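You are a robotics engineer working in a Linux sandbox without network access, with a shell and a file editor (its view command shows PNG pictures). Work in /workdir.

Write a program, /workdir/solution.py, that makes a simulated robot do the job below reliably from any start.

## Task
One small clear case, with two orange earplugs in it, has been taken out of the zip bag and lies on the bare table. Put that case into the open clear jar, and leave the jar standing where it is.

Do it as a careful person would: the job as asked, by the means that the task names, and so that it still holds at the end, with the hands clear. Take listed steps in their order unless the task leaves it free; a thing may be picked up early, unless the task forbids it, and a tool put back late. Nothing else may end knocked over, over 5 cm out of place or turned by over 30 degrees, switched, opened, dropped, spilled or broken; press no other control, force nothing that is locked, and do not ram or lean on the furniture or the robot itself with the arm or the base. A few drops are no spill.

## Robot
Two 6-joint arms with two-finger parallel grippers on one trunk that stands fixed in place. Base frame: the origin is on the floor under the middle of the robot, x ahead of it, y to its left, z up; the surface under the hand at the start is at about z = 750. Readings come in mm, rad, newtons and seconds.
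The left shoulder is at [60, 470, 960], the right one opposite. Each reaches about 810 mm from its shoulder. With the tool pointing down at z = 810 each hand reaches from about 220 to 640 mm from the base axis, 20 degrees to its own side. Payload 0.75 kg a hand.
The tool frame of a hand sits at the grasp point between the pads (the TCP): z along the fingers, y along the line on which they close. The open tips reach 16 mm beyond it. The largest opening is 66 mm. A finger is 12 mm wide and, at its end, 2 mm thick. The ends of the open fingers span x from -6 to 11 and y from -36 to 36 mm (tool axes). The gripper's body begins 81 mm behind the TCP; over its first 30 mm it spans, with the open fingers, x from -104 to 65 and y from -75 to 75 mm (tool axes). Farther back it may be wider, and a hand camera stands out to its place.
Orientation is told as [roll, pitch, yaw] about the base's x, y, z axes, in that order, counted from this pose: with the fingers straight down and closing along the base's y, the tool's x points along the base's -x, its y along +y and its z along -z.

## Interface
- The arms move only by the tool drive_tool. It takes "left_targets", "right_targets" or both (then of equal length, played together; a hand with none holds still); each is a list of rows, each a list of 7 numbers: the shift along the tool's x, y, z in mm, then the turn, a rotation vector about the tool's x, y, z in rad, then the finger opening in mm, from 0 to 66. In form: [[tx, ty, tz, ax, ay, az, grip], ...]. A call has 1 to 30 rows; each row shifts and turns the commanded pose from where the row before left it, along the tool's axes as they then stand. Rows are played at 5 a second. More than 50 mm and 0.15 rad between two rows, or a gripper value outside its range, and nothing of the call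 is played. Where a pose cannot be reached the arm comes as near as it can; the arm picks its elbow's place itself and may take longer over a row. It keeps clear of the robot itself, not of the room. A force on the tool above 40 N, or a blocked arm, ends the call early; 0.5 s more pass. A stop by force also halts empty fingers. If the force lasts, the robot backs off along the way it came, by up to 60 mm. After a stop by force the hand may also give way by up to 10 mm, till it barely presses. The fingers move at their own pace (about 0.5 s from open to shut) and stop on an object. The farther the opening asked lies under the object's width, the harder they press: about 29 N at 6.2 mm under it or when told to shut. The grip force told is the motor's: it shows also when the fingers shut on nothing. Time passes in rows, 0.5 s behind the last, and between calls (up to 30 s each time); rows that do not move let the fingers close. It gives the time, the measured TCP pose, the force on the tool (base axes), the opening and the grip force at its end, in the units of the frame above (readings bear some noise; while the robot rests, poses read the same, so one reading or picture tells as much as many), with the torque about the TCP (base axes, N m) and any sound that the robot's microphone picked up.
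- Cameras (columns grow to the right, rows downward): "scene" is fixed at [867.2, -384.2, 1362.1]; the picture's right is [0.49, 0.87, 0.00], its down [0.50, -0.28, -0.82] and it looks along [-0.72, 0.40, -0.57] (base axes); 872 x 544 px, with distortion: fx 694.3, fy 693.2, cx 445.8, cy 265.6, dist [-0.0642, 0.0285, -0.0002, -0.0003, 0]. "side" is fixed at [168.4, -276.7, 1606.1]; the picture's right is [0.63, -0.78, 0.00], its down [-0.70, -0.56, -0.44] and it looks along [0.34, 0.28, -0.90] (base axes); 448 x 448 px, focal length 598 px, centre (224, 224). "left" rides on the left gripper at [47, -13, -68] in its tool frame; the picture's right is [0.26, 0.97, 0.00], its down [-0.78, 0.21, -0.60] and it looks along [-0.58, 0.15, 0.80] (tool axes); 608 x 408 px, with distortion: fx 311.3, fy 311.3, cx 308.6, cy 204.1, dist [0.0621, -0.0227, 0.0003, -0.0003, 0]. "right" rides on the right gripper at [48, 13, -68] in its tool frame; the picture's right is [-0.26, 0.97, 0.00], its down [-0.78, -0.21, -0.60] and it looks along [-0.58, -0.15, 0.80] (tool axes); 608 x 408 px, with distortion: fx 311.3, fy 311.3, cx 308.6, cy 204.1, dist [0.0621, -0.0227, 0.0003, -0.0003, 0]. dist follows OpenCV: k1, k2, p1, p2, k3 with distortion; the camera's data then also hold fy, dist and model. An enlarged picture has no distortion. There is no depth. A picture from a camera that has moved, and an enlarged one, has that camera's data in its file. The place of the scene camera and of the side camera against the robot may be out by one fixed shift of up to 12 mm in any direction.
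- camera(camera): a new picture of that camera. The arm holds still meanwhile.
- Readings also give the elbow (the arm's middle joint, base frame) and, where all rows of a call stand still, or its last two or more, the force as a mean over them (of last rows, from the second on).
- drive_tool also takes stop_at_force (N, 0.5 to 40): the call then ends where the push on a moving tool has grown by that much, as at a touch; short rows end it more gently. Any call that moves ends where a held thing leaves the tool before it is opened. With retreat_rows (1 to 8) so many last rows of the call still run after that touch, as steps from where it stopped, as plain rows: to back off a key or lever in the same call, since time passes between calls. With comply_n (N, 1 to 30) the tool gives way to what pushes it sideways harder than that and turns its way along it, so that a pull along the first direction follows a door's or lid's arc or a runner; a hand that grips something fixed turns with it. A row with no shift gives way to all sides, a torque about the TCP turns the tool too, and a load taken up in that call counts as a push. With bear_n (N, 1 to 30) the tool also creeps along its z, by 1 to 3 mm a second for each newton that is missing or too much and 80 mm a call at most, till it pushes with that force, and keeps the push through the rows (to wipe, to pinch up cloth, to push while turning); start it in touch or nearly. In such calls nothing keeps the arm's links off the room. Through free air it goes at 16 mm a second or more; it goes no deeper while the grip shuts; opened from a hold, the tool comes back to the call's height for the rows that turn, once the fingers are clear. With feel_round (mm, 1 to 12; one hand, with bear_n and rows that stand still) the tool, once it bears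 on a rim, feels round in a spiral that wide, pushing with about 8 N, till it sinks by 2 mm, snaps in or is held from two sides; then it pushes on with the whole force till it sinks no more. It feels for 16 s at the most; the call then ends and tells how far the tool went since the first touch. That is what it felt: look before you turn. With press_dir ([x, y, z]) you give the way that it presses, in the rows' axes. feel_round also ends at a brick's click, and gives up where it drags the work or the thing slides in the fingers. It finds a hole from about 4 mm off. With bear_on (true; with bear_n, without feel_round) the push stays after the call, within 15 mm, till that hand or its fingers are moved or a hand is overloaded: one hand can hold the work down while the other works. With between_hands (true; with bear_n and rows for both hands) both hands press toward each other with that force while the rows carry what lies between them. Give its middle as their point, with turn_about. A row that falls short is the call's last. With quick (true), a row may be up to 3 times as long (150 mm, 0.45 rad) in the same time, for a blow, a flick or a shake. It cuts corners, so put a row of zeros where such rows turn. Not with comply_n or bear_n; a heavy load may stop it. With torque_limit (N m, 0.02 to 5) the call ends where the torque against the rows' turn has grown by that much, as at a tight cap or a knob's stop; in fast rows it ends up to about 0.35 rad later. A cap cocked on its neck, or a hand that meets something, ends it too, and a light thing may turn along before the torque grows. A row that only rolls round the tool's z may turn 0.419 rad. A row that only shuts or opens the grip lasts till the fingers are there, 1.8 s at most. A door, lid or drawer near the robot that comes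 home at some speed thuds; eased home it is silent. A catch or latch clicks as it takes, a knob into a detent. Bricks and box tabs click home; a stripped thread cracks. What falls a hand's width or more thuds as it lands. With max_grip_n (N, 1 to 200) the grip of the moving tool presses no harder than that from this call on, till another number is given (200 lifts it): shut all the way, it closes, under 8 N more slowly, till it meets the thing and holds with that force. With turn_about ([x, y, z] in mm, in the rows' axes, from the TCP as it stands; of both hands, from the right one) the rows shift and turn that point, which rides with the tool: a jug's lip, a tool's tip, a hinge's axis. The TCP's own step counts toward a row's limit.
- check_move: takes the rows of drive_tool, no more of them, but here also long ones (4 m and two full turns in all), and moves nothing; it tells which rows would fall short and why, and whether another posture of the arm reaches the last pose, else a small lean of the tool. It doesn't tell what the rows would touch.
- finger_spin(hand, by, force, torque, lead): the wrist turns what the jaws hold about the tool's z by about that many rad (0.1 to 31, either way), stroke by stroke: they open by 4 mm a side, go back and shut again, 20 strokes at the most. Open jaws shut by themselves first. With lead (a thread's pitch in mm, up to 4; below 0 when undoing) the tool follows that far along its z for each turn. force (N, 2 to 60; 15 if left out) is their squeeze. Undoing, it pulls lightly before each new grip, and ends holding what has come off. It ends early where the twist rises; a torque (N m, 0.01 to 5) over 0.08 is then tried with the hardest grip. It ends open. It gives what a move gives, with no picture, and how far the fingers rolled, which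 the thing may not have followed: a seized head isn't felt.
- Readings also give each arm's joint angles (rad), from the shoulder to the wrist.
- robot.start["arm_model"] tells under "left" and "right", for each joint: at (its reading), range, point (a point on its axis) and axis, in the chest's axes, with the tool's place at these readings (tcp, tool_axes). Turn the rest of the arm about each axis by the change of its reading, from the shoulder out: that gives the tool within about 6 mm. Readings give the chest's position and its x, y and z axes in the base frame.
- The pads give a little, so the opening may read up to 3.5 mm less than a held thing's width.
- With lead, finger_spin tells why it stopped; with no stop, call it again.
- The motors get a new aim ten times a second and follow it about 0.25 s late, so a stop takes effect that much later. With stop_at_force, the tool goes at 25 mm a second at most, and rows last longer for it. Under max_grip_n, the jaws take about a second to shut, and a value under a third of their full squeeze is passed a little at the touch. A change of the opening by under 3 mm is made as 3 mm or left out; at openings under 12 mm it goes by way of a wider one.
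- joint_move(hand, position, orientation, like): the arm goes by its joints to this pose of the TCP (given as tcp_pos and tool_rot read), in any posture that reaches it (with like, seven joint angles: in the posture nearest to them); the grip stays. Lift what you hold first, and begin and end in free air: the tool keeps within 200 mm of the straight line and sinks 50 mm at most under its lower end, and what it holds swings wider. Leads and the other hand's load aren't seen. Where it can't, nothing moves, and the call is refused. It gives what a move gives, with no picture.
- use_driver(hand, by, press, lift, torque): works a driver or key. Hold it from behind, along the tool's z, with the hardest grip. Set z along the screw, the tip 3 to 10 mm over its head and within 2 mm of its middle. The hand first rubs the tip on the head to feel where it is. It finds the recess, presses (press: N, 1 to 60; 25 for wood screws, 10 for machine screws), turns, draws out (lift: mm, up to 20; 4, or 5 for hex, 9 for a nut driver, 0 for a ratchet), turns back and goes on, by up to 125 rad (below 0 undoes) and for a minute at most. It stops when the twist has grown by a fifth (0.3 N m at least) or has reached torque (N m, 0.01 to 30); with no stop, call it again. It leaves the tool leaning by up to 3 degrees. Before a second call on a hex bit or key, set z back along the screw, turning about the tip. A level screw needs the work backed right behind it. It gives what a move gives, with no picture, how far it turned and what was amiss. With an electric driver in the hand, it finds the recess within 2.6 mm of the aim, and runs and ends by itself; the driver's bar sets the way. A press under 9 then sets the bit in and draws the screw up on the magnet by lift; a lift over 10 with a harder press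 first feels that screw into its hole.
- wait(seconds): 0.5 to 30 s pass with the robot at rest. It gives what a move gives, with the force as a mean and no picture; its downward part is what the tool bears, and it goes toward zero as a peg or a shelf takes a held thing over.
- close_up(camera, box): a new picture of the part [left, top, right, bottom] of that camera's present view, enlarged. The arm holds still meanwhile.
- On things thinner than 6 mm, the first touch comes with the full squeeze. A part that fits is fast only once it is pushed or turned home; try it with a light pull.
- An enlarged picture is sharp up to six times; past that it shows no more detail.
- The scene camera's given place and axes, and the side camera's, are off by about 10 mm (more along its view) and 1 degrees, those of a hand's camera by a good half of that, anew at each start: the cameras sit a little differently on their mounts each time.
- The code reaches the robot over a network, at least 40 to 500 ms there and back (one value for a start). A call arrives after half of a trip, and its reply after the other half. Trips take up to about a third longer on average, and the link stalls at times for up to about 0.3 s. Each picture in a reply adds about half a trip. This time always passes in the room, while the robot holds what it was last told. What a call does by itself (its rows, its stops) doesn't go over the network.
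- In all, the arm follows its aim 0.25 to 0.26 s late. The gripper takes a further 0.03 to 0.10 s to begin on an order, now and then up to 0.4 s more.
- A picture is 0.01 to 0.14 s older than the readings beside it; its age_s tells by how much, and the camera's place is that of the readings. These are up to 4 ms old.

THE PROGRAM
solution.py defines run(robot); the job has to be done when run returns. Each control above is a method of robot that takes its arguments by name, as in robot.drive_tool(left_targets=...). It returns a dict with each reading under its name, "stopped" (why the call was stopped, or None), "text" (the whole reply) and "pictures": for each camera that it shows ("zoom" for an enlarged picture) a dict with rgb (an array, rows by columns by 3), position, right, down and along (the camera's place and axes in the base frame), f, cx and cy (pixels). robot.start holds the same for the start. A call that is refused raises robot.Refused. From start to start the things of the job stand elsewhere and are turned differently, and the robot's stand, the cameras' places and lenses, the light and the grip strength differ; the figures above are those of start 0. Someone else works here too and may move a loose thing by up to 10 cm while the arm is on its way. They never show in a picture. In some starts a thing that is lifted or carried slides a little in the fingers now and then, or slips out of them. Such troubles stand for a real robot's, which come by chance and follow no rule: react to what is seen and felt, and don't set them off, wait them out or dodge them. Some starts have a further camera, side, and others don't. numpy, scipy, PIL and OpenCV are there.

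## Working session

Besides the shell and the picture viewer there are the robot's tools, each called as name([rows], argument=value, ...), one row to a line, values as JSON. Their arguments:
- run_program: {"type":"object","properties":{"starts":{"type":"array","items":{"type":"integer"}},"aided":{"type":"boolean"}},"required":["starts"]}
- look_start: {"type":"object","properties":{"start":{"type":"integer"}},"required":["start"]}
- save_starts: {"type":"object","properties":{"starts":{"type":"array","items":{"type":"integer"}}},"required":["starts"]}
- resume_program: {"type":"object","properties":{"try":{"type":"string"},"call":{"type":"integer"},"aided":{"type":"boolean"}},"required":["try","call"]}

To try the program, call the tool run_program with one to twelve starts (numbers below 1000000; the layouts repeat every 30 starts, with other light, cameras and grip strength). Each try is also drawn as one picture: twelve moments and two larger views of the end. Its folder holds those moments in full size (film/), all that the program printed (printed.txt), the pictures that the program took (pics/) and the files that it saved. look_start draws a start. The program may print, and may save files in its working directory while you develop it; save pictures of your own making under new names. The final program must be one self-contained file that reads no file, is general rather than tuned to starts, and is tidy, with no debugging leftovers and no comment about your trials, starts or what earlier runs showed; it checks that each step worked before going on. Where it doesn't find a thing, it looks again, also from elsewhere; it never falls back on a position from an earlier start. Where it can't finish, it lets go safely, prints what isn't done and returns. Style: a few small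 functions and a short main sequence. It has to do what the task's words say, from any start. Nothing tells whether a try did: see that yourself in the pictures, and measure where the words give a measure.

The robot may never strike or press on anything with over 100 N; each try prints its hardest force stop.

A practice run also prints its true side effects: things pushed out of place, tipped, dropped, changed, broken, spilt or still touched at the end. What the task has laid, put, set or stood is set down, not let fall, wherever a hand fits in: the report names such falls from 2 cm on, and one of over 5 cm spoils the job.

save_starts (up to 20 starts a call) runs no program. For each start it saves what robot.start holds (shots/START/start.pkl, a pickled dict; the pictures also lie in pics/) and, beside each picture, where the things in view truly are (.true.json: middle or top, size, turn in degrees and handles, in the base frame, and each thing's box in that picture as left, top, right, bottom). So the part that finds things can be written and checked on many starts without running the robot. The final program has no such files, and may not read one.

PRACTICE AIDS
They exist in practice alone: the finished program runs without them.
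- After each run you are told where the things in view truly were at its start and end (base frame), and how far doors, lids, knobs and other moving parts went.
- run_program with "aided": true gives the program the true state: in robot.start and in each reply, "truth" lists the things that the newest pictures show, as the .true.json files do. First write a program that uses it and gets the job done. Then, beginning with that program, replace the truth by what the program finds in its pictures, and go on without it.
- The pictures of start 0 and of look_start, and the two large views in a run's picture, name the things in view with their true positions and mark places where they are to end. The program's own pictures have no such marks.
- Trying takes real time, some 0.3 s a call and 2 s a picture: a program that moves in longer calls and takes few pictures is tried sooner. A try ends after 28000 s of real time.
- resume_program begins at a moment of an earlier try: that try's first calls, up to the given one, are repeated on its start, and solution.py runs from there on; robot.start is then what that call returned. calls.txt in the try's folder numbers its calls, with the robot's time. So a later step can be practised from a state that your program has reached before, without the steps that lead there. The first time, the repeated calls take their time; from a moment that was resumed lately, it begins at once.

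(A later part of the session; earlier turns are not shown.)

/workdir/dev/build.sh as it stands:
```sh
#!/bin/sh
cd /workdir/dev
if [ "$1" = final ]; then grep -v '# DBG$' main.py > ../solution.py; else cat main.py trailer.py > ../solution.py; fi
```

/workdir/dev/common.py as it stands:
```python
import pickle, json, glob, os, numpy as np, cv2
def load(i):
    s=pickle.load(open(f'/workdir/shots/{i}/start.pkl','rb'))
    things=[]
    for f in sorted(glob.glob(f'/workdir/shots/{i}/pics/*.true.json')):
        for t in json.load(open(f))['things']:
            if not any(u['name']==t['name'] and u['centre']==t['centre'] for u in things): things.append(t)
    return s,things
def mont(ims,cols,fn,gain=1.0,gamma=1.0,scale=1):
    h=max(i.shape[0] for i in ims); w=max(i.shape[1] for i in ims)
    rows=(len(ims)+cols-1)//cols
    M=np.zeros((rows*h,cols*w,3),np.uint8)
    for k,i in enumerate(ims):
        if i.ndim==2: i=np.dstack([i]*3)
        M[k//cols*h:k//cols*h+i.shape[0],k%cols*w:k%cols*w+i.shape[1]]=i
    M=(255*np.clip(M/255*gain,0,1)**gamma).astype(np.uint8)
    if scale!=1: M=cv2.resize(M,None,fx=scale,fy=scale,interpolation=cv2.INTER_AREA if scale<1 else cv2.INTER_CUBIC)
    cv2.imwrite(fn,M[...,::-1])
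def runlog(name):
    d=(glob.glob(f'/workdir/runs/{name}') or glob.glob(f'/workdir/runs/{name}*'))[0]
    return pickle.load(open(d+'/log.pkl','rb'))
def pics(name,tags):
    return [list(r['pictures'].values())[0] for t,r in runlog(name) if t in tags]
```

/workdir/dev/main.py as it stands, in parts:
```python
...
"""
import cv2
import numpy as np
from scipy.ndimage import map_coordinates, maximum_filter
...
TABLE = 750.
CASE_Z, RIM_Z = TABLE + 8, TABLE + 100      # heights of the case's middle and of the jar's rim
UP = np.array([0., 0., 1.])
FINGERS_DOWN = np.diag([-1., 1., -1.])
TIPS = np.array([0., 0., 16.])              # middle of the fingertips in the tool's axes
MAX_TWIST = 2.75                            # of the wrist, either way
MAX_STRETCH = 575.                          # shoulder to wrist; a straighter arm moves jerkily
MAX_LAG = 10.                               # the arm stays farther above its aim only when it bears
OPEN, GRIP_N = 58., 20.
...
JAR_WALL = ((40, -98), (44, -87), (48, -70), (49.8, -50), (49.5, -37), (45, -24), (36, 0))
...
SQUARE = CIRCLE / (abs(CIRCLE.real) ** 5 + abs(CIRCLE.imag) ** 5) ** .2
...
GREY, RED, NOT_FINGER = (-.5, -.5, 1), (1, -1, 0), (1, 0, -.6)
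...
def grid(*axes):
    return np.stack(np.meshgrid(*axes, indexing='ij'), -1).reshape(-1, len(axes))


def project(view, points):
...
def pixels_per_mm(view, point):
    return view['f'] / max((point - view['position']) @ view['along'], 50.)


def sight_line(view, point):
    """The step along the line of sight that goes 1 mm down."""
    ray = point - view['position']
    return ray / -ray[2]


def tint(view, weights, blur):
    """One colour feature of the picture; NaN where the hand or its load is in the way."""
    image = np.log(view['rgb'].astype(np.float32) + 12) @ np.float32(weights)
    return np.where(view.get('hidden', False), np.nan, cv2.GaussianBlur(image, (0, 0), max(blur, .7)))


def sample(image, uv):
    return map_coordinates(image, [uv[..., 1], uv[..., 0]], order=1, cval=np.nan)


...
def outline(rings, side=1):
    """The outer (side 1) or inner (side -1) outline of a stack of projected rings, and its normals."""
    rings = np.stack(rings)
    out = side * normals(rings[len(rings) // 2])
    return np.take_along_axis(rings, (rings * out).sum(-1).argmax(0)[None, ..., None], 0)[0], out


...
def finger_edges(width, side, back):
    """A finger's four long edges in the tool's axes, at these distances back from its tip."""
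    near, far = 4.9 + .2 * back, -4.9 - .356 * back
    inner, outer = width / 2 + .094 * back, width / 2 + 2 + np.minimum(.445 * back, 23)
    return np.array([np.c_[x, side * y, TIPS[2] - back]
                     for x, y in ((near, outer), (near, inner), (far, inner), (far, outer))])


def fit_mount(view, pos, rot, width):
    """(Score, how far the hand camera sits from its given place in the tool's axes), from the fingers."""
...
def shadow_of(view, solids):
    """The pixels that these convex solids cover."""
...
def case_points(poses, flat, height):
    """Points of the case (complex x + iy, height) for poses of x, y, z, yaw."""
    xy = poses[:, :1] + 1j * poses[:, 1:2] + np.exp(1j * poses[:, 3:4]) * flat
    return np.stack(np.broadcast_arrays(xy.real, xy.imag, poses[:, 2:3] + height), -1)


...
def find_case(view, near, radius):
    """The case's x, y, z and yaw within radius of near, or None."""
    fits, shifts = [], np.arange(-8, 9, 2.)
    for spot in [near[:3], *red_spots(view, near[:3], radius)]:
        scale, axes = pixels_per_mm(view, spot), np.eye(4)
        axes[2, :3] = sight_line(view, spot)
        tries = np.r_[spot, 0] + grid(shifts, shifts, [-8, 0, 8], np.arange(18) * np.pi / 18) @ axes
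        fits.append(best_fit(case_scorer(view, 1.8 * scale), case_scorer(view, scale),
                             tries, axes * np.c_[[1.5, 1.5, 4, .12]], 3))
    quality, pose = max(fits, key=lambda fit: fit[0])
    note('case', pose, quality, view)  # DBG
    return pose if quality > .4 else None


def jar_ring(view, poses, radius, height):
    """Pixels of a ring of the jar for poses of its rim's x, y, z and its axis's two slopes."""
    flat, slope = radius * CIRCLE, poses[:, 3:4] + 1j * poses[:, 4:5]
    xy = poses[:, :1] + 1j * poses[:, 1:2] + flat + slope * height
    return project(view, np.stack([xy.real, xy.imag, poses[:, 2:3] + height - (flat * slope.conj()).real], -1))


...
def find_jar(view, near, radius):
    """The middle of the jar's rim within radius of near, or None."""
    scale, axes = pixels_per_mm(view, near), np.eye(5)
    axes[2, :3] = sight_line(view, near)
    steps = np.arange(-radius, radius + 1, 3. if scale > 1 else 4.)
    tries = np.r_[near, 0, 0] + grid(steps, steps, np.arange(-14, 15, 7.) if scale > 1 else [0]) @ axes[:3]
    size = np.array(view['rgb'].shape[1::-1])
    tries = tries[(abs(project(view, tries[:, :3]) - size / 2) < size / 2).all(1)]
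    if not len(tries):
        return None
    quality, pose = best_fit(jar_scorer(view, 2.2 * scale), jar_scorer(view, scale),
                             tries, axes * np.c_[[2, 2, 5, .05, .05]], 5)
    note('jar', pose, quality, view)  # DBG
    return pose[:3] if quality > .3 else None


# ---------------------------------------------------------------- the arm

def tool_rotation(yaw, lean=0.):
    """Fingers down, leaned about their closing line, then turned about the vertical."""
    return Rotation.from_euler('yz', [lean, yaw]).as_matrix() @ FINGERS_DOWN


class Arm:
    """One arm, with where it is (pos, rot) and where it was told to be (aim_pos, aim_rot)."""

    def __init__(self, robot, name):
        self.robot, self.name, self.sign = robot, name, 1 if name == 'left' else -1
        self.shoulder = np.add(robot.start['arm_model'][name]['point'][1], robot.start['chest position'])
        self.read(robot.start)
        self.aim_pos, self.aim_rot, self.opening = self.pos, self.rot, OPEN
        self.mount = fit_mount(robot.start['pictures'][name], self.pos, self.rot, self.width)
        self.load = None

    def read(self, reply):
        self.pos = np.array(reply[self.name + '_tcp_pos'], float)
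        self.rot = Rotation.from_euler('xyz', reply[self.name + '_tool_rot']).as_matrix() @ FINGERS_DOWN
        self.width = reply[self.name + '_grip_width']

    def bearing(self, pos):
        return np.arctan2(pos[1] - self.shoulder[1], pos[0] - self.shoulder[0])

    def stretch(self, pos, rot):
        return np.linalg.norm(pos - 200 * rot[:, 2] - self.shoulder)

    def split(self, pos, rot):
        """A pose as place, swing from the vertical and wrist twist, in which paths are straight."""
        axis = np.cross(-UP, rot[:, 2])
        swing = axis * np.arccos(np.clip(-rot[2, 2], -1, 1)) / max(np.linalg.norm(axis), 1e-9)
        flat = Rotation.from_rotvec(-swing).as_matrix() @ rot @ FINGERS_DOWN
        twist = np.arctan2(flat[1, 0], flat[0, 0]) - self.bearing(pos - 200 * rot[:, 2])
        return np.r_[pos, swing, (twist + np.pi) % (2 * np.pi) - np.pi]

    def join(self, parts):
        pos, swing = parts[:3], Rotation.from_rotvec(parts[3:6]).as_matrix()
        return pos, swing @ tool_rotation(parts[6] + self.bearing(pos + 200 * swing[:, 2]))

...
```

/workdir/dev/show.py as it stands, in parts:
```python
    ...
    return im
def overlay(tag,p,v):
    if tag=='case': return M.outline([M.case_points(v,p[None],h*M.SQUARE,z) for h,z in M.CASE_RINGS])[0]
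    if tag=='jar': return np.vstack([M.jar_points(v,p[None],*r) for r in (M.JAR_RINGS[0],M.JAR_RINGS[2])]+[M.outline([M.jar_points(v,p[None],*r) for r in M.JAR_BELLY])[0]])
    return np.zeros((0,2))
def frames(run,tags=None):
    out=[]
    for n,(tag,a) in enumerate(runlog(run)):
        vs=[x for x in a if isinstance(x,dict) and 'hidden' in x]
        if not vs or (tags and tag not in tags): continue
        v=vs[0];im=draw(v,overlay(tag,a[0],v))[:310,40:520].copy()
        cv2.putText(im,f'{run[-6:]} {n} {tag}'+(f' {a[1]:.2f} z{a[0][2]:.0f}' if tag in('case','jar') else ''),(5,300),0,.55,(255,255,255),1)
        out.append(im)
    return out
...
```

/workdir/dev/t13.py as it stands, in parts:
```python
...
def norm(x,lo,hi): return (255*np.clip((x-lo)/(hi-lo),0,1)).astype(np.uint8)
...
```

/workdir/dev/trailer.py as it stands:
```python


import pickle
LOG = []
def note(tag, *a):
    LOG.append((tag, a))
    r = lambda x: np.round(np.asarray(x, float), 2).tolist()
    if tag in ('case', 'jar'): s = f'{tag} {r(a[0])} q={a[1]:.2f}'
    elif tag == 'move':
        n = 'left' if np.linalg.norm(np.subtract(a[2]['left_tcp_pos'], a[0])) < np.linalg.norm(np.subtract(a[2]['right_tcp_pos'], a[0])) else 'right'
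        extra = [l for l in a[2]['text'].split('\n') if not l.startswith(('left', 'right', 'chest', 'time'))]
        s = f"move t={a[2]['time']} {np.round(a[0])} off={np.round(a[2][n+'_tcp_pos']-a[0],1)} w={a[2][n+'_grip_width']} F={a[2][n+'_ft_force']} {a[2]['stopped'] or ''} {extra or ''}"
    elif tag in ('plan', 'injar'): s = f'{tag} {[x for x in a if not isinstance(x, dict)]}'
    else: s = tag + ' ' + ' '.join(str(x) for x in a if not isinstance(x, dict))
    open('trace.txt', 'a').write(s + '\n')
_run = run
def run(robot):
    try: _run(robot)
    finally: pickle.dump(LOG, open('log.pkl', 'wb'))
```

```bash
cd /workdir/dev && python3 - <<'EOF'
s=open('main.py').read()
s=s[:s.index('# ---------------------------------------------------------------- the arm')]
s=s.replace("return pose if quality > .4 else None","return pose if quality > .33 else None")
s=s.replace("return pose[:3] if quality > .3 else None","return pose[:3] if quality > (.3 if scale > 1 else .42) else None")
s=s.replace('import cv2\n','from itertools import chain\n\nimport cv2\n')
s+='''# ---------------------------------------------------------------- the arm

def tool_rotation(yaw, lean=0.):
    """Fingers down, leaned about their closing line, then turned about the vertical."""
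    return Rotation.from_euler('yz', [lean, yaw]).as_matrix() @ FINGERS_DOWN


def wrapped(angle, period=2 * np.pi):
    return (angle + period / 2) % period - period / 2


def apart(a, b):
    """The level distance of two places."""
    return np.hypot(a[0] - b[0], a[1] - b[1])


class Arm:
    """One arm, with where it is (pos, rot) and where it was told to be (aim_pos, aim_rot)."""

    def __init__(self, robot, name):
        self.robot, self.name, self.sign = robot, name, 1 if name == 'left' else -1
        self.shoulder = np.add(robot.start['arm_model'][name]['point'][1], robot.start['chest position'])
        self.read(robot.start)
        self.aim_pos, self.aim_rot, self.opening = self.pos, self.rot, OPEN
        self.mount = (-1, np.zeros(3))      # the best fit_mount so far
        self.load = None                    # corners of what it grips, in the tool's axes
        self.taken_at = None                # the pose in which it gripped that

    def read(self, reply):
        self.pos = np.array(reply[self.name + '_tcp_pos'], float)
        self.rot = Rotation.from_euler('xyz', reply[self.name + '_tool_rot']).as_matrix() @ FINGERS_DOWN
        self.width = reply[self.name + '_grip_width']

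    def bearing(self, pos):
        return np.arctan2(pos[1] - self.shoulder[1], pos[0] - self.shoulder[0])

    def stretch(self, pos, rot):
        return np.linalg.norm(pos - 200 * rot[:, 2] - self.shoulder)

    def split(self, pos, rot):
        """A pose as place, swing from the vertical and wrist twist, in which paths are straight."""
        axis = np.cross(-UP, rot[:, 2])
        swing = axis * np.arccos(np.clip(-rot[2, 2], -1, 1)) / max(np.linalg.norm(axis), 1e-9)
        flat = Rotation.from_rotvec(-swing).as_matrix() @ rot @ FINGERS_DOWN
        return np.r_[pos, swing, wrapped(np.arctan2(flat[1, 0], flat[0, 0]) - self.bearing(pos - 200 * rot[:, 2]))]

    def join(self, parts):
        pos, swing = parts[:3], Rotation.from_rotvec(parts[3:6]).as_matrix()
        return pos, swing @ tool_rotation(parts[6] + self.bearing(pos + 200 * swing[:, 2]))

    def move(self, pos=None, rot=None, opening=None, step=30., **options):
        """Go to a pose in rows of at most step mm. False if the arm was stopped or fell short."""
        self.opening = self.opening if opening is None else opening
        start = self.split(self.aim_pos, self.aim_rot)
        change = self.split(self.aim_pos if pos is None else pos, self.aim_rot if rot is None else rot) - start
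        travel = np.linalg.norm(change[:3])
        turn = np.linalg.norm(change[3:6]) + abs(change[6]) + travel / 250
        count, rows = int(np.ceil(max(1, travel / step, turn / .135))), []
        for k in range(1, count + 1):
            pos, rot = self.join(start + change * k / count)
            rows.append(np.r_[self.aim_rot.T @ (pos - self.aim_pos),
                              Rotation.from_matrix(self.aim_rot.T @ rot).as_rotvec(), self.opening].tolist())
            self.aim_pos, self.aim_rot = pos, rot
        for k in range(0, count, 30):
            reply = self.robot.drive_tool(**{self.name + '_targets': rows[k:k + 30]}, **options)
            self.read(reply)
            note('move', self.aim_pos, self.aim_rot, reply)  # DBG
            if reply['stopped'] or 'out of reach' in reply['text']:
                self.aim_pos, self.aim_rot = self.pos, self.rot
                return False
        return True

    def creep(self, pos, rot=None, step=6.):
        """A short slow move that makes up for how far the soft arm stands off its aim."""
        lag = np.minimum(self.pos - self.aim_pos, MAX_LAG).clip(-MAX_LAG)
        return self.move(pos - lag, rot, step=step)

    def lower(self, pos, rot):
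        """Creep down to a pose, and ease off where the tips bear on something. False if left too high."""
        for _ in range(3):
            if not self.creep(pos, rot, step=4) or np.linalg.norm(pos - self.pos) < 3.5:
                break
            if self.pos[2] - self.aim_pos[2] > MAX_LAG + 2:
                self.move(np.r_[self.aim_pos[:2], self.pos[2] - 4])
                break
        return self.pos[2] - pos[2] < 8

    def rise(self):
        """Straight up, till the whole hand is well above the jar."""
        missing = RIM_Z + 60 - self.pos[2]
        return missing < 5 or self.move(self.aim_pos + (missing + 15) * UP, step=15)

    def park(self):
        self.rise()
        self.move(np.array([300, 380 * self.sign, 1080.]), tool_rotation(0), step=45)

    def let_go(self, opening=OPEN):
        self.load = None
        self.move(opening=opening)

    def holds(self):
        return self.load is not None and self.width > 12

    def look(self):
        """A hand camera picture, its place set right and the fingers and their load masked."""
        view = dict(self.robot.camera(camera=self.name)['pictures'][self.name])
        if self.width > OPEN - 3:
            self.mount = max(self.mount, fit_mount(view, self.pos, self.rot, self.width), key=lambda fit: fit[0])
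        view['position'] = view['position'] + self.rot @ self.mount[1]
        solids = [finger_edges(self.width, side, np.array([0, 52.])).reshape(-1, 3) for side in (-1, 1)]
        solids += [self.load] if self.holds() else []
        view['hidden'] = shadow_of(view, [solid @ self.rot.T + self.pos for solid in solids])
        view['tool'] = (self.pos, self.rot, self.mount)  # DBG
        return view


# ---------------------------------------------------------------- planning

def hand_points():
    """Points on the fingers, and on the rail and the housings, in the tool's axes."""
    fingers = [finger_edges(OPEN, side, np.arange(0, 80, 8.)).reshape(-1, 3) for side in (-1, 1)]
    plates = [grid(np.linspace(*xs, 4), np.linspace(-y, y, 7), [z])
              for xs, y, z in (((-26, 26), 75, -81), ((35, 65), 25, -62), ((-118, -30), 25, -81))]
    return np.vstack(fingers), np.vstack(plates)


def jar_gap(points, jar):
    """The least distance of these points from the jar."""
    z = points[:, 2] - RIM_Z
    radii, heights = np.transpose(JAR_WALL)
    return np.hypot((apart(points.T, jar) - np.interp(z, heights, radii)).clip(0), z.clip(0)).min()


def grasp_point(case, rot):
    """The TCP's place with the tips just above the table, either side of the case."""
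    return case[:3] + (TABLE + 4 + 5 * abs(rot[2, 0]) - CASE_Z) * UP - rot @ TIPS


def plan_grasp(arm, case, jar):
    """The tool rotation that takes the case by two sides, within reach and clear of the jar.

    It prefers the sides without hinge or latch, and keeps the camera from facing the light ahead.
    """
    fingers, body = hand_points()

    def cost(quarter, lean):
        rot = tool_rotation(case[3] + quarter * np.pi / 2, lean)
        pos = grasp_point(np.r_[case[:2], CASE_Z], rot)
        twist, stretch = abs(arm.split(pos, rot)[6]), arm.stretch(pos + 30 * UP, rot)
        hand, bulk = np.vstack([fingers, body]) @ rot.T + pos, body @ rot.T + pos
        gap = min(jar_gap(hand - back * rot[:, 2], jar) for back in (0, 25, 50, 75))
        headroom = (bulk[:, 2] - np.where(bulk[:, 0] < 220, TABLE + 70, TABLE)).min()
        limits = 1000 * (twist > MAX_TWIST) + 200 * (gap < 12) + 200 * (headroom < 25)
        margins = 2 * max(0, 40 - gap) + max(0, 55 - headroom) + 2 * max(0, stretch - MAX_STRETCH + 10)
        glare = 100 * max(0, rot[0] @ [-.58, .15 * arm.sign, .8] - .3)
        return limits + margins + glare + 20 * abs(lean) + 15 * (quarter % 2) - 2 * twist

    quarter, lean = min(grid(range(4), np.radians(np.arange(-40, 41, 5))), key=lambda choice: cost(*choice))
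    note('plan', int(quarter), round(np.degrees(lean)), round(cost(quarter, lean)))  # DBG
    return tool_rotation(case[3] + quarter * np.pi / 2, lean)


def plan_look_down(arm, point):
    """The least lean that reaches the point, with the camera on the far side where it looks down."""
    twist = np.copysign(MAX_TWIST, arm.split(arm.aim_pos, arm.aim_rot)[6])
    for lean in np.radians(np.arange(51)):
        rot = tool_rotation(arm.bearing(point) + twist, lean)
        if arm.stretch(point, rot) < MAX_STRETCH:
            break
    return rot


# ---------------------------------------------------------------- the job

def sightings(arm, find, height):
    """Places where a thing shows: in the fixed cameras, then in the hand camera from spot to spot."""
    for name in ('side', 'scene'):
        if name in arm.robot.start['pictures']:
            view = arm.robot.camera(camera=name)['pictures'][name]
            found = find(view, np.array([500, 0, height]), 400)
            if found is not None:
                found[:3] += (found[2] - height) * sight_line(view, found[:3])
                yield found
    for x, y in ((520, 100), (400, 100), (400, 280), (520, 280), (600, 100), (480, -60)):
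        spot = np.array([x, arm.sign * y, height])
        rot = plan_look_down(arm, spot + 100 * UP)
        arm.move(spot - rot @ [-15, 40 * arm.sign, 1020 - height], rot)
        found = find(arm.look(), spot, 160)
        if found is not None:
            yield found


def sight_case(arm, case, jar):
    """From well above it, measure where the case is. None if it is not there."""
    for _ in range(4):
        rot = plan_grasp(arm, case, jar)
        arm.move(grasp_point(case, rot) - rot @ [-15, 0, 160], rot, OPEN)
        told, case = case, find_case(arm.look(), case, 140)
        if case is None or apart(case, told) < 40 and np.trace(rot.T @ plan_grasp(arm, case, jar)) > 2.75:
            break
    return case


def pick(arm, case, jar):
    """Close in on the case with a look at each step, grip it and lift it."""
    rot = plan_grasp(arm, case, jar)
    for back in (70, 28, 28, 28, 28):
        if not arm.creep(grasp_point(case, rot) - back * rot[:, 2], rot, step=back / 5):
            return False
        told, case = case, find_case(arm.look(), case, 40)
        if case is None or apart(case, told) > 20:
            return False
        rot = Rotation.from_rotvec(wrapped(case[3] - told[3], np.pi / 2) * UP).as_matrix() @ rot
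        if back < 30 and np.hypot(*((grasp_point(case, rot) - arm.pos) @ rot)[:2]) < 7:
            break
    if not arm.lower(grasp_point(case, rot), rot):
        return False
    note('low', arm.look())  # DBG
    if not (arm.move(opening=0, max_grip_n=GRIP_N) and 30 < arm.width < 41):
        return False
    corners = case_points(case[None], np.tile(18.5 * SQUARE[::3], 2), np.repeat([-8, 10], 16))[0]
    arm.load = (corners - arm.pos) @ arm.rot - (case[:3] - arm.pos) @ arm.rot * [0, 1, 0]
    arm.taken_at = arm.pos, rot
    note('held', arm.look())  # DBG
    arm.move(arm.aim_pos - 50 * rot[:, 2], step=8)
    arm.rise()
    return arm.holds()


def sight_jar(arm, jar):
    """From beside it, where the hand camera sees all of it, measure where the jar is."""
    for _ in range(4):
        rot = plan_look_down(arm, jar + 45 * UP)
        arm.move(jar - rot @ [8, 85 * arm.sign, 100], rot)
        told, jar = jar, find_jar(arm.look(), jar, 120) if arm.holds() else None
        if jar is None or apart(jar, told) < 25:
            break
        jar[2] = RIM_Z
    return jar


def put(arm, jar):
    """Bring the case into the jar's mouth with a look at each step, as deep as the fingers fit, and let go."""
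    rot = arm.aim_rot
    for offset in (-rot @ [0, 40 * arm.sign, 70], 45 * UP, 30 * UP, 15 * UP, 15 * UP, 15 * UP):
        jar[2] = max(jar[2], RIM_Z - 3)
        if not (arm.creep(jar + offset, step=offset[2] / 5) and arm.holds()):
            return False
        jar = find_jar(arm.look(), jar, 15)
        if jar is None:
            return False
        if offset[2] < 20 and apart(jar, arm.pos) < 7:
            arm.let_go(arm.width + 7)
            arm.move(opening=25)
            arm.move(arm.aim_pos + 60 * UP - 20 * rot[:, 2], step=10)
            return True
    return False


def lies_in_jar(arm, jar):
    """Whether, from above the jar, orange shows on its floor."""
    arm.let_go()
    view = arm.look()
    jar = find_jar(view, jar, 20)
    if jar is None:
        return False
    floor = np.r_[jar[:2], CASE_Z] + grid(*[np.arange(-32, 33, 4.)] * 2, [0])
    red = tint(view, RED, 2 * pixels_per_mm(view, floor[0]))
    inside = sample(red, project(view, floor[apart(floor.T, jar) <= 32])) - np.nanmedian(red)
    note('injar', round(float((inside > .08).sum())), np.nanpercentile(inside, [20, 50, 95]).round(2).tolist(), view)  # DBG
    return (inside > .08).sum() >= 6


def fetch(arm, jar):
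    """Get the case into the hand. True also where it turns out to lie in the jar."""
    for case in sightings(arm, find_case, CASE_Z):
        if apart(case, jar) < 40:
            return True
        case = sight_case(arm, case, jar)
        if case is not None and pick(arm, case, jar):
            return True
        arm.let_go()
        arm.park()
    return False


def deliver(arm, known):
    """Put the held case into the jar, looking for the jar anew where it is not found."""
    for jar in chain([known], sightings(arm, find_jar, RIM_Z)):
        jar = sight_jar(arm, jar)
        if jar is not None and put(arm, jar):
            return lies_in_jar(arm, jar)
        arm.rise()
        if not arm.holds():
            break
    return False


def set_back(arm):
    """Lay a case that is still held where it was taken."""
    pos, rot = arm.taken_at
    arm.move(pos - 160 * rot[:, 2], rot)
    arm.move(pos - 20 * rot[:, 2], step=12)
    arm.lower(pos, rot)
    arm.let_go()


def run(robot):
    Arm(robot, 'left').park()
    arm, done = Arm(robot, 'right'), False
    for _ in range(4):
        arm.park()
        jar = next(sightings(arm, find_jar, RIM_Z), None)
        if jar is not None and (arm.holds() or fetch(arm, jar)):
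            done = not arm.holds() or deliver(arm, jar)
        if done:
            break
    if arm.holds():
        set_back(arm)
    arm.park()
    print('The case is in the jar.' if done else 'Not done: the case is not in the jar.')
'''
open('main.py','w').write(s)
t=open('show.py').read()
a=t.index('def overlay');b=t.index('def frames')
t=t[:a]+'''def overlay(tag,p,v):
    if tag=='case': return M.outline([M.project(v,M.case_points(p[None],h*M.SQUARE,z)) for h,z in M.CASE_WALL])[0]
    if tag=='jar': return np.vstack([M.outline([M.jar_ring(v,p[None],*r) for r in M.JAR_MOUTH],-1)[0],M.jar_ring(v,p[None],*M.JAR_FOOT),M.outline([M.jar_ring(v,p[None],*r) for r in M.JAR_WALL])[0]])
    return np.zeros((0,2))
'''+t[b:]
open('show.py','w').write(t)
EOF
cat > t16.py <<'EOF'
from show import *
import time
np.set_printoptions(suppress=True,linewidth=200,precision=2)
last=[None]
def note(tag,*a): last[0]=a
M.note=note
D=pickle.load(open('cases.pkl','rb'));t0=time.time()
for k,(name,v,near) in enumerate(D):
    near=near.copy();near[:3]+=(near[2]-760)*M.sight_line(v,near[:3])
    M.find_case(v,near,40);p,q=last[0][:2];print(name,p[:3].round(),round(q,2),end=' | ' if k%4<3 else '\n')
print(time.time()-t0)
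for run in('008_start129','008_start120','008_start139'):
    v=[x for t,a in runlog(run) for x in a if isinstance(x,dict) and 'hidden' in x][1];T,R,m=v['tool'];v=dict(v);del v['hidden'];v['position']=v['position']-R@m[1]
    print(m,M.fit_mount(v,T,R,58.1))
EOF
python3 t16.py; ./build.sh
```

```text
129 [426. -43. 757.] 0.39 | 129 [410. -54. 764.] 0.51 | 129 [403. -54. 765.] 0.66 | 129 [400. -57. 764.] 0.48
129low [400. -56. 764.] 0.56 | 129 [391. -72. 767.] 0.45 | 129 [391. -77. 765.] 0.57 | 129 [387. -76. 763.] 0.65
129 [385. -75. 763.] 0.52 | 129low [383. -75. 761.] 0.3 | 120 [ 426. -208.  764.] 0.8 | 120 [ 420. -208.  760.] 0.82
120 [ 414. -204.  758.] 0.87 | 120 [ 413. -202.  759.] 0.89 | 120low [ 413. -200.  759.] 0.88 | 139 [ 526. -191.  763.] 0.79
139 [ 528. -193.  762.] 0.84 | 139 [ 529. -194.  761.] 0.89 | 139low [ 530. -194.  759.] 0.88 | start1c0 [ 426. -248.  761.] 0.85
start1c1 [ 423. -245.  760.] 0.9 | start1c2 [ 421. -243.  758.] 0.87 | start1c3 [ 420. -242.  758.] 0.76 | start9c0 [417. -54. 769.] 0.52
start9c1 [407. -53. 767.] 0.62 | start9c2 [411. -51. 759.] 0.43 | start9c3 [400. -49. 765.] 0.44 | start15c0 [ 424. -108.  762.] 0.84
start15c1 [ 427. -108.  760.] 0.88 | start15c2 [ 428. -107.  759.] 0.78 | start15c3 [ 428. -107.  758.] 0.77 | start19c0 [ 528. -190.  763.] 0.83
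start19c1 [ 529. -192.  761.] 0.89 | start19c2 [ 529. -193.  759.] 0.89 | start19c3 [ 530. -194.  759.] 0.88 | start24c0 [405. -29. 760.] 0.54
start24c1 [401. -29. 762.] 0.71 | start24c2 [400. -28. 762.] 0.6 | start24c3 [393. -31. 761.] 0.43 | start29c0 [ 539. -145.  763.] 0.67
start29c1 [ 539. -147.  762.] 0.7 | start29c2 [ 539. -148.  761.] 0.64 | start29c3 [ 539. -149.  761.] 0.54 | 41.95721769332886
(np.float32(0.88384557), array([-0.93,  1.42, -9.75])) (np.float32(0.8452959), array([ -0.23,   1.46, -10.27]))
(np.float32(0.9001631), array([-4.34, -6.06, -6.74])) (np.float32(0.8925404), array([-4.08, -6.12, -7.04]))
(np.float32(0.8692653), array([-12.14,   1.69,  -0.94])) (np.float32(0.8676283), array([-11.58,   2.07,  -1.08]))
```

run_program(starts=[202,204,206,209,211,215,219,222])

```text
start 202: the program ran to its end; ended at 64 s after 33 calls; force stops 0; side effects: none; picture: runs/009_start202/film.png
truly, at the start (base frame, mm): earplug case middle [437.0, -252.0, 755.0], turned -119.0 degrees; knobbed jar middle [505.0, -98.0, 800.0], turned -160.0 degrees; jar lid middle [350.0, 60.0, 772.0], turned 180.0 degrees; case lid middle [594.0, -63.0, 784.0], turned to -0.0 degrees (shut 0.0, open 170.0); earplug middle [593.0, -56.0, 775.0], turned -177.0 degrees; case lid middle [453.0, 292.0, 769.0], turned to -0.0 degrees (shut 0.0, open 170.0); earplug middle [595.0, -70.0, 775.0], turned 3.0 degrees; earplug case middle [594.0, -63.0, 773.0], turned -90.0 degrees; case lid middle [594.0, -59.0, 766.0], turned to -0.0 degrees (shut 0.0, open 170.0); earplug middle [586.0, -61.0, 758.0], turned -81.0 degrees; case lid middle [596.0, -100.0, 784.0], turned to -0.0 degrees (shut 0.0, open 170.0); spare case middle [453.0, 292.0, 759.0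], turned -96.0 degrees; earplug middle [589.0, -102.0, 775.0], turned -80.0 degrees; case lid middle [505.0, 285.0, 769.0], turned to -0.0 degrees (shut 0.0, open 170.0); earplug case middle [594.0, -60.0, 756.0], turned -174.0 degrees; earplug middle [600.0, -58.0, 758.0], turned 99.0 degrees
truly, at the end (base frame, mm): earplug case middle [506.0, -96.0, 757.0], turned -77.0 degrees; knobbed jar middle [505.0, -98.0, 800.0], turned -160.0 degrees; case lid middle [454.0, 372.0, 769.0], turned to -0.0 degrees (shut 0.0, open 170.0); case lid middle [453.0, 292.0, 769.0], turned to -0.0 degrees (shut 0.0, open 170.0); spare case middle [454.0, 372.0, 759.0], turned -83.0 degrees; spare case middle [453.0, 292.0, 759.0], turned -96.0 degrees; case lid middle [507.0, 368.0, 769.0], turned to -0.0 degrees (shut 0.0, open 170.0); sorting tray middle [480.0, 330.0, 761.0], turned -88.0 degrees; spare case middle [507.0, 368.0, 759.0], turned -92.0 degrees; case lid middle [505.0, 285.0, 769.0], turned to -0.0 degrees (shut 0.0, open 170.0); spare case middle [505.0, 285.0, 759.0], turned -87.0 degrees; spare zip bag middle [477.0, 603.0, 751.0]
truly, parts that move: case lid turns from 0 (shut) to 170 (open) degrees: -0 at the start, -0 to -0 on the way, -0 at the end; case lid turns from 0 (shut) to 170 (open) degrees: -0 at the start, -0 to -0 on the way, -0 at the end; case lid turns from 0 (shut) to 170 (open) degrees: -0 at the start, -0 to -0 on the way, -0 at the end; case lid turns from 0 (shut) to 170 (open) degrees: -0 at the start, -0 to -0 on the way, -0 at the end; case lid turns from 0 (shut) to 170 (open) degrees: -0 at the start, -0 to -0 on the way, -0 at the end; case lid turns from 0 (shut) to 170 (open) degrees: -0 at the start, -0 to -0 on the way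, -0 at the end; case lid turns from 0 (shut) to 170 (open) degrees: -0 at the start, -0 to -0 on the way, -0 at the end; case lid turns from 0 (shut) to 170 (open) degrees: -0 at the start, -0 to -0 on the way, -0 at the end
The case is in the jar.

start 204: the program ran to its end; ended at 66 s after 34 calls; force stops 0; side effects: none; picture: runs/009_start204/film.png
truly, at the start (base frame, mm): earplug case middle [402.0, -36.0, 755.0], turned -149.0 degrees; knobbed jar middle [505.0, -48.0, 800.0], turned -160.0 degrees; jar lid middle [350.0, 110.0, 772.0], turned 180.0 degrees; case lid middle [402.0, -36.0, 765.0], turned to -0.0 degrees (shut 0.0, open 170.0); earplug middle [397.0, -40.0, 757.0], turned -56.0 degrees; earplug middle [407.0, -32.0, 757.0], turned 124.0 degrees; case lid middle [453.0, 342.0, 769.0], turned to -0.0 degrees (shut 0.0, open 170.0); spare case middle [453.0, 342.0, 759.0], turned -96.0 degrees; case lid middle [505.0, 335.0, 769.0], turned to -0.0 degrees (shut 0.0, open 170.0)
truly, at the end (base frame, mm): earplug case middle [510.0, -48.0, 757.0], turned -160.0 degrees; knobbed jar middle [505.0, -48.0, 800.0], turned -160.0 degrees; case lid middle [453.0, 342.0, 769.0], turned to -0.0 degrees (shut 0.0, open 170.0); spare case middle [453.0, 342.0, 759.0], turned -96.0 degrees; sorting tray middle [480.0, 380.0, 761.0], turned -88.0 degrees; case lid middle [505.0, 335.0, 769.0], turned to -0.0 degrees (shut 0.0, open 170.0); spare case middle [505.0, 335.0, 759.0], turned -87.0 degrees; jar lid middle [350.0, 110.0, 772.0], turned 180.0 degrees
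truly, parts that move: case lid turns from 0 (shut) to 170 (open) degrees: -0 at the start, -0 to -0 on the way, -0 at the end; case lid turns from 0 (shut) to 170 (open) degrees: -0 at the start, -0 to -0 on the way, -0 at the end; case lid turns from 0 (shut) to 170 (open) degrees: -0 at the start, -0 to -0 on the way, -0 at the end; case lid turns from 0 (shut) to 170 (open) degrees: -0 at the start, -0 to -0 on the way, -0 at the end; case lid turns from 0 (shut) to 170 (open) degrees: -0 at the start, -0 to -0 on the way, -0 at the end; case lid turns from 0 (shut) to 170 (open) degrees: -0 at the start, -0 to -0 on the way, -0 at the end; case lid turns from 0 (shut) to 170 (open) degrees: -0 at the start, -0 to -0 on the way, -0 at the end; case lid turns from 0 (shut) to 170 (open) degrees: -0 at the start, -0 to -0 on the way, -0 at the end
The case is in the jar.

start 206: the program ran to its end; ended at 58 s after 34 calls; force stops 0; side effects: none; picture: runs/009_start206/film.png
truly, at the start (base frame, mm): earplug case middle [493.0, -158.0, 755.0], turned -20.0 degrees; knobbed jar middle [505.0, -48.0, 800.0], turned -160.0 degrees; jar lid middle [350.0, 110.0, 772.0], turned 180.0 degrees; case lid middle [594.0, -13.0, 784.0], turned to -0.0 degrees (shut 0.0, open 170.0); earplug middle [593.0, -6.0, 775.0], turned -177.0 degrees; earplug middle [595.0, -20.0, 775.0], turned 3.0 degrees; earplug case middle [594.0, -13.0, 773.0], turned -90.0 degrees; case lid middle [596.0, -50.0, 784.0], turned to -0.0 degrees (shut 0.0, open 170.0); case lid middle [594.0, -9.0, 766.0], turned to -0.0 degrees (shut 0.0, open 170.0); earplug middle [586.0, -11.0, 758.0], turned -81.0 degrees; earplug middle [589.0, -52.0, 775.0], turned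 -80.0 degrees; earplug case middle [596.0, -50.0, 773.0], turned -172.0 degrees; case lid middle [493.0, -158.0, 765.0], turned to -0.0 degrees (shut 0.0, open 170.0); earplug case middle [594.0, -10.0, 756.0], turned -174.0 degrees; earplug middle [602.0, -49.0, 775.0], turned 101.0 degrees; earplug middle [486.0, -157.0, 757.0], turned -107.0 degrees
truly, at the end (base frame, mm): earplug case middle [506.0, -45.0, 757.0], turned -23.0 degrees; knobbed jar middle [505.0, -48.0, 800.0], turned -160.0 degrees; case lid middle [453.0, 342.0, 769.0], turned to -0.0 degrees (shut 0.0, open 170.0); case lid middle [454.0, 422.0, 769.0], turned to -0.0 degrees (shut 0.0, open 170.0); spare case middle [453.0, 342.0, 759.0], turned -96.0 degrees; spare case middle [454.0, 422.0, 759.0], turned -83.0 degrees; sorting tray middle [480.0, 380.0, 761.0], turned -88.0 degrees; case lid middle [505.0, 335.0, 769.0], turned to -0.0 degrees (shut 0.0, open 170.0); spare case middle [507.0, 418.0, 759.0], turned -92.0 degrees; spare case middle [505.0, 335.0, 759.0], turned -87.0 degrees; jar lid middle [350.0, 110.0, 772.0], turned 180.0 degrees
truly, parts that move: case lid turns from 0 (shut) to 170 (open) degrees: -0 at the start, -0 to -0 on the way, -0 at the end; case lid turns from 0 (shut) to 170 (open) degrees: -0 at the start, -0 to -0 on the way, -0 at the end; case lid turns from 0 (shut) to 170 (open) degrees: -0 at the start, -0 to -0 on the way, -0 at the end; case lid turns from 0 (shut) to 170 (open) degrees: -0 at the start, -0 to -0 on the way, -0 at the end; case lid turns from 0 (shut) to 170 (open) degrees: -0 at the start, -0 to -0 on the way, -0 at the end; case lid turns from 0 (shut) to 170 (open) degrees: -0 at the start, -0 to -0 on the way, -0 at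 the end; case lid turns from 0 (shut) to 170 (open) degrees: -0 at the start, -0 to -0 on the way, -0 at the end; case lid turns from 0 (shut) to 170 (open) degrees: -0 at the start, -0 to -0 on the way, -0 at the end
The case is in the jar.

start 209: the program ran to its end; ended at 75 s after 34 calls; force stops 0; side effects: none; picture: runs/009_start209/film.png
truly, at the start (base frame, mm): earplug case middle [537.0, -151.0, 755.0], turned 124.0 degrees; knobbed jar middle [605.0, -48.0, 800.0], turned -160.0 degrees; jar lid middle [450.0, 110.0, 772.0], turned 180.0 degrees; case lid middle [537.0, -151.0, 765.0], turned to -0.0 degrees (shut 0.0, open 170.0); earplug middle [541.0, -156.0, 757.0], turned 37.0 degrees; earplug middle [532.0, -146.0, 757.0], turned -143.0 degrees
truly, at the end (base frame, mm): earplug case middle [613.0, -31.0, 757.0], turned -27.0 degrees; knobbed jar middle [604.0, -48.0, 800.0], turned -159.0 degrees; case lid middle [553.0, 342.0, 769.0], turned to -0.0 degrees (shut 0.0, open 170.0); case lid middle [554.0, 422.0, 769.0], turned to -0.0 degrees (shut 0.0, open 170.0); spare case middle [553.0, 342.0, 759.0], turned -96.0 degrees; spare case middle [554.0, 422.0, 759.0], turned -83.0 degrees; sorting tray middle [580.0, 380.0, 761.0], turned -88.0 degrees; case lid middle [605.0, 335.0, 769.0], turned to -0.0 degrees (shut 0.0, open 170.0); case lid middle [607.0, 418.0, 769.0], turned to -0.0 degrees (shut 0.0, open 170.0); jar lid middle [450.0, 110.0, 772.0], turned 180.0 degrees; spare case middle [605.0, 335.0, 759.0], turned -87.0 degrees; spare case middle [607.0, 418.0, 759.0], turned -92.0 degrees
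truly, parts that move: case lid turns from 0 (shut) to 170 (open) degrees: -0 at the start, -0 to -0 on the way, -0 at the end; case lid turns from 0 (shut) to 170 (open) degrees: -0 at the start, -0 to -0 on the way, -0 at the end; case lid turns from 0 (shut) to 170 (open) degrees: -0 at the start, -0 to -0 on the way, -0 at the end; case lid turns from 0 (shut) to 170 (open) degrees: -0 at the start, -0 to -0 on the way, -0 at the end; case lid turns from 0 (shut) to 170 (open) degrees: -0 at the start, -0 to -0 on the way, -0 at the end; case lid turns from 0 (shut) to 170 (open) degrees: -0 at the start, -0 to -0 on the way, -0 at the end; case lid turns from 0 (shut) to 170 (open) degrees: -0 at the start, -0 to -0 on the way, -0 at the end; case lid turns from 0 (shut) to 170 (open) degrees: -0 at the start, -0 to -0 on the way, -0 at the end
The case is in the jar.

start 211: the program ran to its end; ended at 64 s after 36 calls; force stops 0; side effects: none; picture: runs/009_start211/film.png
truly, at the start (base frame, mm): earplug case middle [421.0, -247.0, 755.0], turned -156.0 degrees; knobbed jar middle [505.0, -48.0, 800.0], turned -160.0 degrees; jar lid middle [350.0, 110.0, 772.0], turned 180.0 degrees; case lid middle [421.0, -247.0, 765.0], turned to -0.0 degrees (shut 0.0, open 170.0); earplug middle [415.0, -250.0, 757.0], turned -63.0 degrees; earplug middle [427.0, -244.0, 757.0], turned 117.0 degrees; case lid middle [594.0, -13.0, 784.0], turned to -0.0 degrees (shut 0.0, open 170.0); earplug middle [593.0, -6.0, 775.0], turned -177.0 degrees; earplug middle [595.0, -19.0, 775.0], turned 3.0 degrees; case lid middle [596.0, -50.0, 784.0], turned to -0.0 degrees (shut 0.0, open 170.0); earplug case middle [594.0, -13.0, 773.0], turned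 -90.0 degrees; earplug middle [589.0, -52.0, 775.0], turned -79.0 degrees; case lid middle [594.0, -9.0, 766.0], turned to -0.0 degrees (shut 0.0, open 170.0); earplug middle [586.0, -11.0, 758.0], turned -81.0 degrees; earplug case middle [596.0, -50.0, 773.0], turned -172.0 degrees; earplug middle [602.0, -48.0, 775.0], turned 101.0 degrees
truly, at the end (base frame, mm): earplug case middle [514.0, -33.0, 757.0], turned 150.0 degrees; knobbed jar middle [505.0, -48.0, 800.0], turned -160.0 degrees; case lid middle [453.0, 342.0, 769.0], turned to -0.0 degrees (shut 0.0, open 170.0); spare case middle [453.0, 342.0, 759.0], turned -96.0 degrees; sorting tray middle [480.0, 380.0, 761.0], turned -88.0 degrees; case lid middle [505.0, 335.0, 769.0], turned to -0.0 degrees (shut 0.0, open 170.0); spare case middle [505.0, 335.0, 759.0], turned -87.0 degrees; jar lid middle [350.0, 110.0, 772.0], turned 180.0 degrees
truly, parts that move: case lid turns from 0 (shut) to 170 (open) degrees: -0 at the start, -0 to -0 on the way, -0 at the end; case lid turns from 0 (shut) to 170 (open) degrees: -0 at the start, -0 to -0 on the way, -0 at the end; case lid turns from 0 (shut) to 170 (open) degrees: -0 at the start, -0 to -0 on the way, -0 at the end; case lid turns from 0 (shut) to 170 (open) degrees: -0 at the start, -0 to -0 on the way, -0 at the end; case lid turns from 0 (shut) to 170 (open) degrees: -0 at the start, -0 to -0 on the way, -0 at the end; case lid turns from 0 (shut) to 170 (open) degrees: -0 at the start, -0 to -0 on the way, -0 at the end; case lid turns from 0 (shut) to 170 (open) degrees: -0 at the start, -0 to -0 on the way, -0 at the end; case lid turns from 0 (shut) to 170 (open) degrees: -0 at the start, -0 to -0 on the way, -0 at the end
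The case is in the jar.

start 215: the program ran to its end; ended at 58 s after 32 calls; force stops 0; side effects: none; picture: runs/009_start215/film.png
truly, at the start (base frame, mm): earplug case middle [461.0, -208.0, 755.0], turned -70.0 degrees; knobbed jar middle [505.0, -98.0, 800.0], turned -160.0 degrees; case lid middle [461.0, -208.0, 765.0], turned to -0.0 degrees (shut 0.0, open 170.0); earplug middle [464.0, -214.0, 757.0], turned 23.0 degrees; earplug middle [458.0, -202.0, 757.0], turned -157.0 degrees; jar lid middle [350.0, 60.0, 772.0], turned 180.0 degrees; case lid middle [596.0, -100.0, 784.0], turned to -0.0 degrees (shut 0.0, open 170.0); earplug middle [589.0, -102.0, 775.0], turned -80.0 degrees; earplug case middle [596.0, -100.0, 773.0], turned -172.0 degrees; earplug middle [602.0, -99.0, 775.0], turned 101.0 degrees; case lid middle [595.0, -96.0, 766.0], turned to -0.0 degrees (shut 0.0, open 170.0); case lid middle [594.0, -63.0, 784.0], turned to -0.0 degrees (shut 0.0, open 170.0); earplug middle [596.0, -103.0, 758.0], turned 3.0 degrees; earplug middle [595.0, -70.0, 775.0], turned 3.0 degrees; zip bag of cases middle [616.0, -117.0, 765.0]; earplug case middle [596.0, -96.0, 755.0], turned -90.0 degrees
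truly, at the end (base frame, mm): earplug case middle [507.0, -95.0, 757.0], turned -117.0 degrees; knobbed jar middle [505.0, -98.0, 800.0], turned -160.0 degrees; case lid middle [454.0, 372.0, 769.0], turned to -0.0 degrees (shut 0.0, open 170.0); spare case middle [454.0, 372.0, 759.0], turned -83.0 degrees; case lid middle [453.0, 292.0, 769.0], turned to -0.0 degrees (shut 0.0, open 170.0); spare case middle [453.0, 292.0, 759.0], turned -96.0 degrees; case lid middle [507.0, 368.0, 769.0], turned to -0.0 degrees (shut 0.0, open 170.0); sorting tray middle [480.0, 330.0, 761.0], turned -88.0 degrees; spare case middle [507.0, 368.0, 759.0], turned -92.0 degrees; case lid middle [505.0, 285.0, 769.0], turned to -0.0 degrees (shut 0.0, open 170.0); spare case middle [505.0, 285.0, 759.0], turned -87.0 degrees; spare zip bag middle [477.0, 603.0, 751.0]
truly, parts that move: case lid turns from 0 (shut) to 170 (open) degrees: -0 at the start, -0 to -0 on the way, -0 at the end; case lid turns from 0 (shut) to 170 (open) degrees: -0 at the start, -0 to -0 on the way, -0 at the end; case lid turns from 0 (shut) to 170 (open) degrees: -0 at the start, -0 to -0 on the way, -0 at the end; case lid turns from 0 (shut) to 170 (open) degrees: -0 at the start, -0 to -0 on the way, -0 at the end; case lid turns from 0 (shut) to 170 (open) degrees: -0 at the start, -0 to -0 on the way, -0 at the end; case lid turns from 0 (shut) to 170 (open) degrees: -0 at the start, -0 to -0 on the way, -0 at the end; case lid turns from 0 (shut) to 170 (open) degrees: -0 at the start, -0 to -0 on the way, -0 at the end; case lid turns from 0 (shut) to 170 (open) degrees: -0 at the start, -0 to -0 on the way, -0 at the end
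The case is in the jar.

start 219: the program ran to its end; ended at 72 s after 34 calls; force stops 0; side effects: none; picture: runs/009_start219/film.png
truly, at the start (base frame, mm): earplug case middle [405.0, -71.0, 755.0], turned -164.0 degrees; knobbed jar middle [505.0, -48.0, 800.0], turned -160.0 degrees; jar lid middle [350.0, 110.0, 772.0], turned 180.0 degrees; case lid middle [405.0, -71.0, 765.0], turned to -0.0 degrees (shut 0.0, open 170.0); earplug middle [399.0, -74.0, 757.0], turned -71.0 degrees; earplug middle [411.0, -68.0, 757.0], turned 109.0 degrees; case lid middle [594.0, -13.0, 784.0], turned to -0.0 degrees (shut 0.0, open 170.0); earplug middle [593.0, -6.0, 775.0], turned -177.0 degrees; earplug middle [595.0, -19.0, 775.0], turned 3.0 degrees; earplug case middle [594.0, -13.0, 773.0], turned -90.0 degrees; case lid middle [594.0, -9.0, 766.0], turned to -0.0 degrees (shut 0.0, open 170.0); case lid middle [596.0, -50.0, 784.0], turned to -0.0 degrees (shut 0.0, open 170.0); earplug middle [586.0, -11.0, 758.0], turned -81.0 degrees; earplug middle [589.0, -52.0, 775.0], turned -79.0 degrees; earplug case middle [594.0, -9.0, 756.0], turned -174.0 degrees; earplug case middle [596.0, -50.0, 773.0], turned -172.0 degrees
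truly, at the end (base frame, mm): earplug case middle [502.0, -51.0, 757.0], turned -155.0 degrees; knobbed jar middle [505.0, -48.0, 800.0], turned -160.0 degrees; case lid middle [453.0, 342.0, 769.0], turned to -0.0 degrees (shut 0.0, open 170.0); case lid middle [454.0, 422.0, 769.0], turned to -0.0 degrees (shut 0.0, open 170.0); spare case middle [453.0, 342.0, 759.0], turned -96.0 degrees; spare case middle [454.0, 422.0, 759.0], turned -83.0 degrees; sorting tray middle [480.0, 380.0, 761.0], turned -88.0 degrees; case lid middle [505.0, 335.0, 769.0], turned to -0.0 degrees (shut 0.0, open 170.0); case lid middle [507.0, 418.0, 769.0], turned to -0.0 degrees (shut 0.0, open 170.0); spare case middle [505.0, 335.0, 759.0], turned -87.0 degrees; spare case middle [507.0, 418.0, 759.0], turned -92.0 degrees; jar lid middle [350.0, 110.0, 772.0], turned 180.0 degrees
truly, parts that move: case lid turns from 0 (shut) to 170 (open) degrees: -0 at the start, -0 to -0 on the way, -0 at the end; case lid turns from 0 (shut) to 170 (open) degrees: -0 at the start, -0 to -0 on the way, -0 at the end; case lid turns from 0 (shut) to 170 (open) degrees: -0 at the start, -0 to -0 on the way, -0 at the end; case lid turns from 0 (shut) to 170 (open) degrees: -0 at the start, -0 to -0 on the way, -0 at the end; case lid turns from 0 (shut) to 170 (open) degrees: -0 at the start, -0 to -0 on the way, -0 at the end; case lid turns from 0 (shut) to 170 (open) degrees: -0 at the start, -0 to -0 on the way, -0 at the end; case lid turns from 0 (shut) to 170 (open) degrees: -0 at the start, -0 to -0 on the way, -0 at the end; case lid turns from 0 (shut) to 170 (open) degrees: -0 at the start, -0 to -0 on the way, -0 at the end
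The case is in the jar.

start 222: the program ran to its end; ended at 62 s after 33 calls; force stops 0; side effects: none; picture: runs/009_start222/film.png
truly, at the start (base frame, mm): earplug case middle [392.0, -74.0, 755.0], turned -133.0 degrees; knobbed jar middle [505.0, -48.0, 800.0], turned -160.0 degrees; jar lid middle [350.0, 110.0, 772.0], turned 180.0 degrees; case lid middle [392.0, -74.0, 765.0], turned to -0.0 degrees (shut 0.0, open 170.0); earplug middle [396.0, -69.0, 757.0], turned 140.0 degrees; earplug middle [388.0, -80.0, 757.0], turned -40.0 degrees; case lid middle [594.0, -13.0, 784.0], turned to -0.0 degrees (shut 0.0, open 170.0); earplug middle [593.0, -6.0, 775.0], turned -177.0 degrees; earplug middle [595.0, -20.0, 775.0], turned 3.0 degrees; earplug case middle [594.0, -13.0, 773.0], turned -90.0 degrees; case lid middle [596.0, -50.0, 784.0], turned to -0.0 degrees (shut 0.0, open 170.0); case lid middle [594.0, -9.0, 766.0], turned to -0.0 degrees (shut 0.0, open 170.0); earplug middle [589.0, -52.0, 775.0], turned -80.0 degrees; earplug middle [586.0, -11.0, 758.0], turned -81.0 degrees; earplug case middle [596.0, -50.0, 773.0], turned -172.0 degrees; earplug case middle [594.0, -10.0, 756.0], turned -174.0 degrees
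truly, at the end (base frame, mm): earplug case middle [507.0, -45.0, 757.0], turned -69.0 degrees; knobbed jar middle [505.0, -48.0, 800.0], turned -160.0 degrees; case lid middle [454.0, 422.0, 769.0], turned to -0.0 degrees (shut 0.0, open 170.0); case lid middle [453.0, 342.0, 769.0], turned to -0.0 degrees (shut 0.0, open 170.0); spare case middle [454.0, 422.0, 759.0], turned -83.0 degrees; spare case middle [453.0, 342.0, 759.0], turned -96.0 degrees; sorting tray middle [480.0, 380.0, 761.0], turned -88.0 degrees; case lid middle [507.0, 418.0, 769.0], turned to -0.0 degrees (shut 0.0, open 170.0); case lid middle [505.0, 335.0, 769.0], turned to -0.0 degrees (shut 0.0, open 170.0); spare case middle [507.0, 418.0, 759.0], turned -92.0 degrees; spare case middle [505.0, 335.0, 759.0], turned -87.0 degrees; jar lid middle [350.0, 110.0, 772.0], turned 180.0 degrees
truly, parts that move: case lid turns from 0 (shut) to 170 (open) degrees: -0 at the start, -0 to -0 on the way, -0 at the end; case lid turns from 0 (shut) to 170 (open) degrees: -0 at the start, -0 to -0 on the way, -0 at the end; case lid turns from 0 (shut) to 170 (open) degrees: -0 at the start, -0 to -0 on the way, -0 at the end; case lid turns from 0 (shut) to 170 (open) degrees: -0 at the start, -0 to -0 on the way, -0 at the end; case lid turns from 0 (shut) to 170 (open) degrees: -0 at the start, -0 to -0 on the way, -0 at the end; case lid turns from 0 (shut) to 170 (open) degrees: -0 at the start, -0 to -0 on the way, -0 at the end; case lid turns from 0 (shut) to 170 (open) degrees: -0 at the start, -0 to -0 on the way, -0 at the end; case lid turns from 0 (shut) to 170 (open) degrees: -0 at the start, -0 to -0 on the way, -0 at the end
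The case is in the jar.
```

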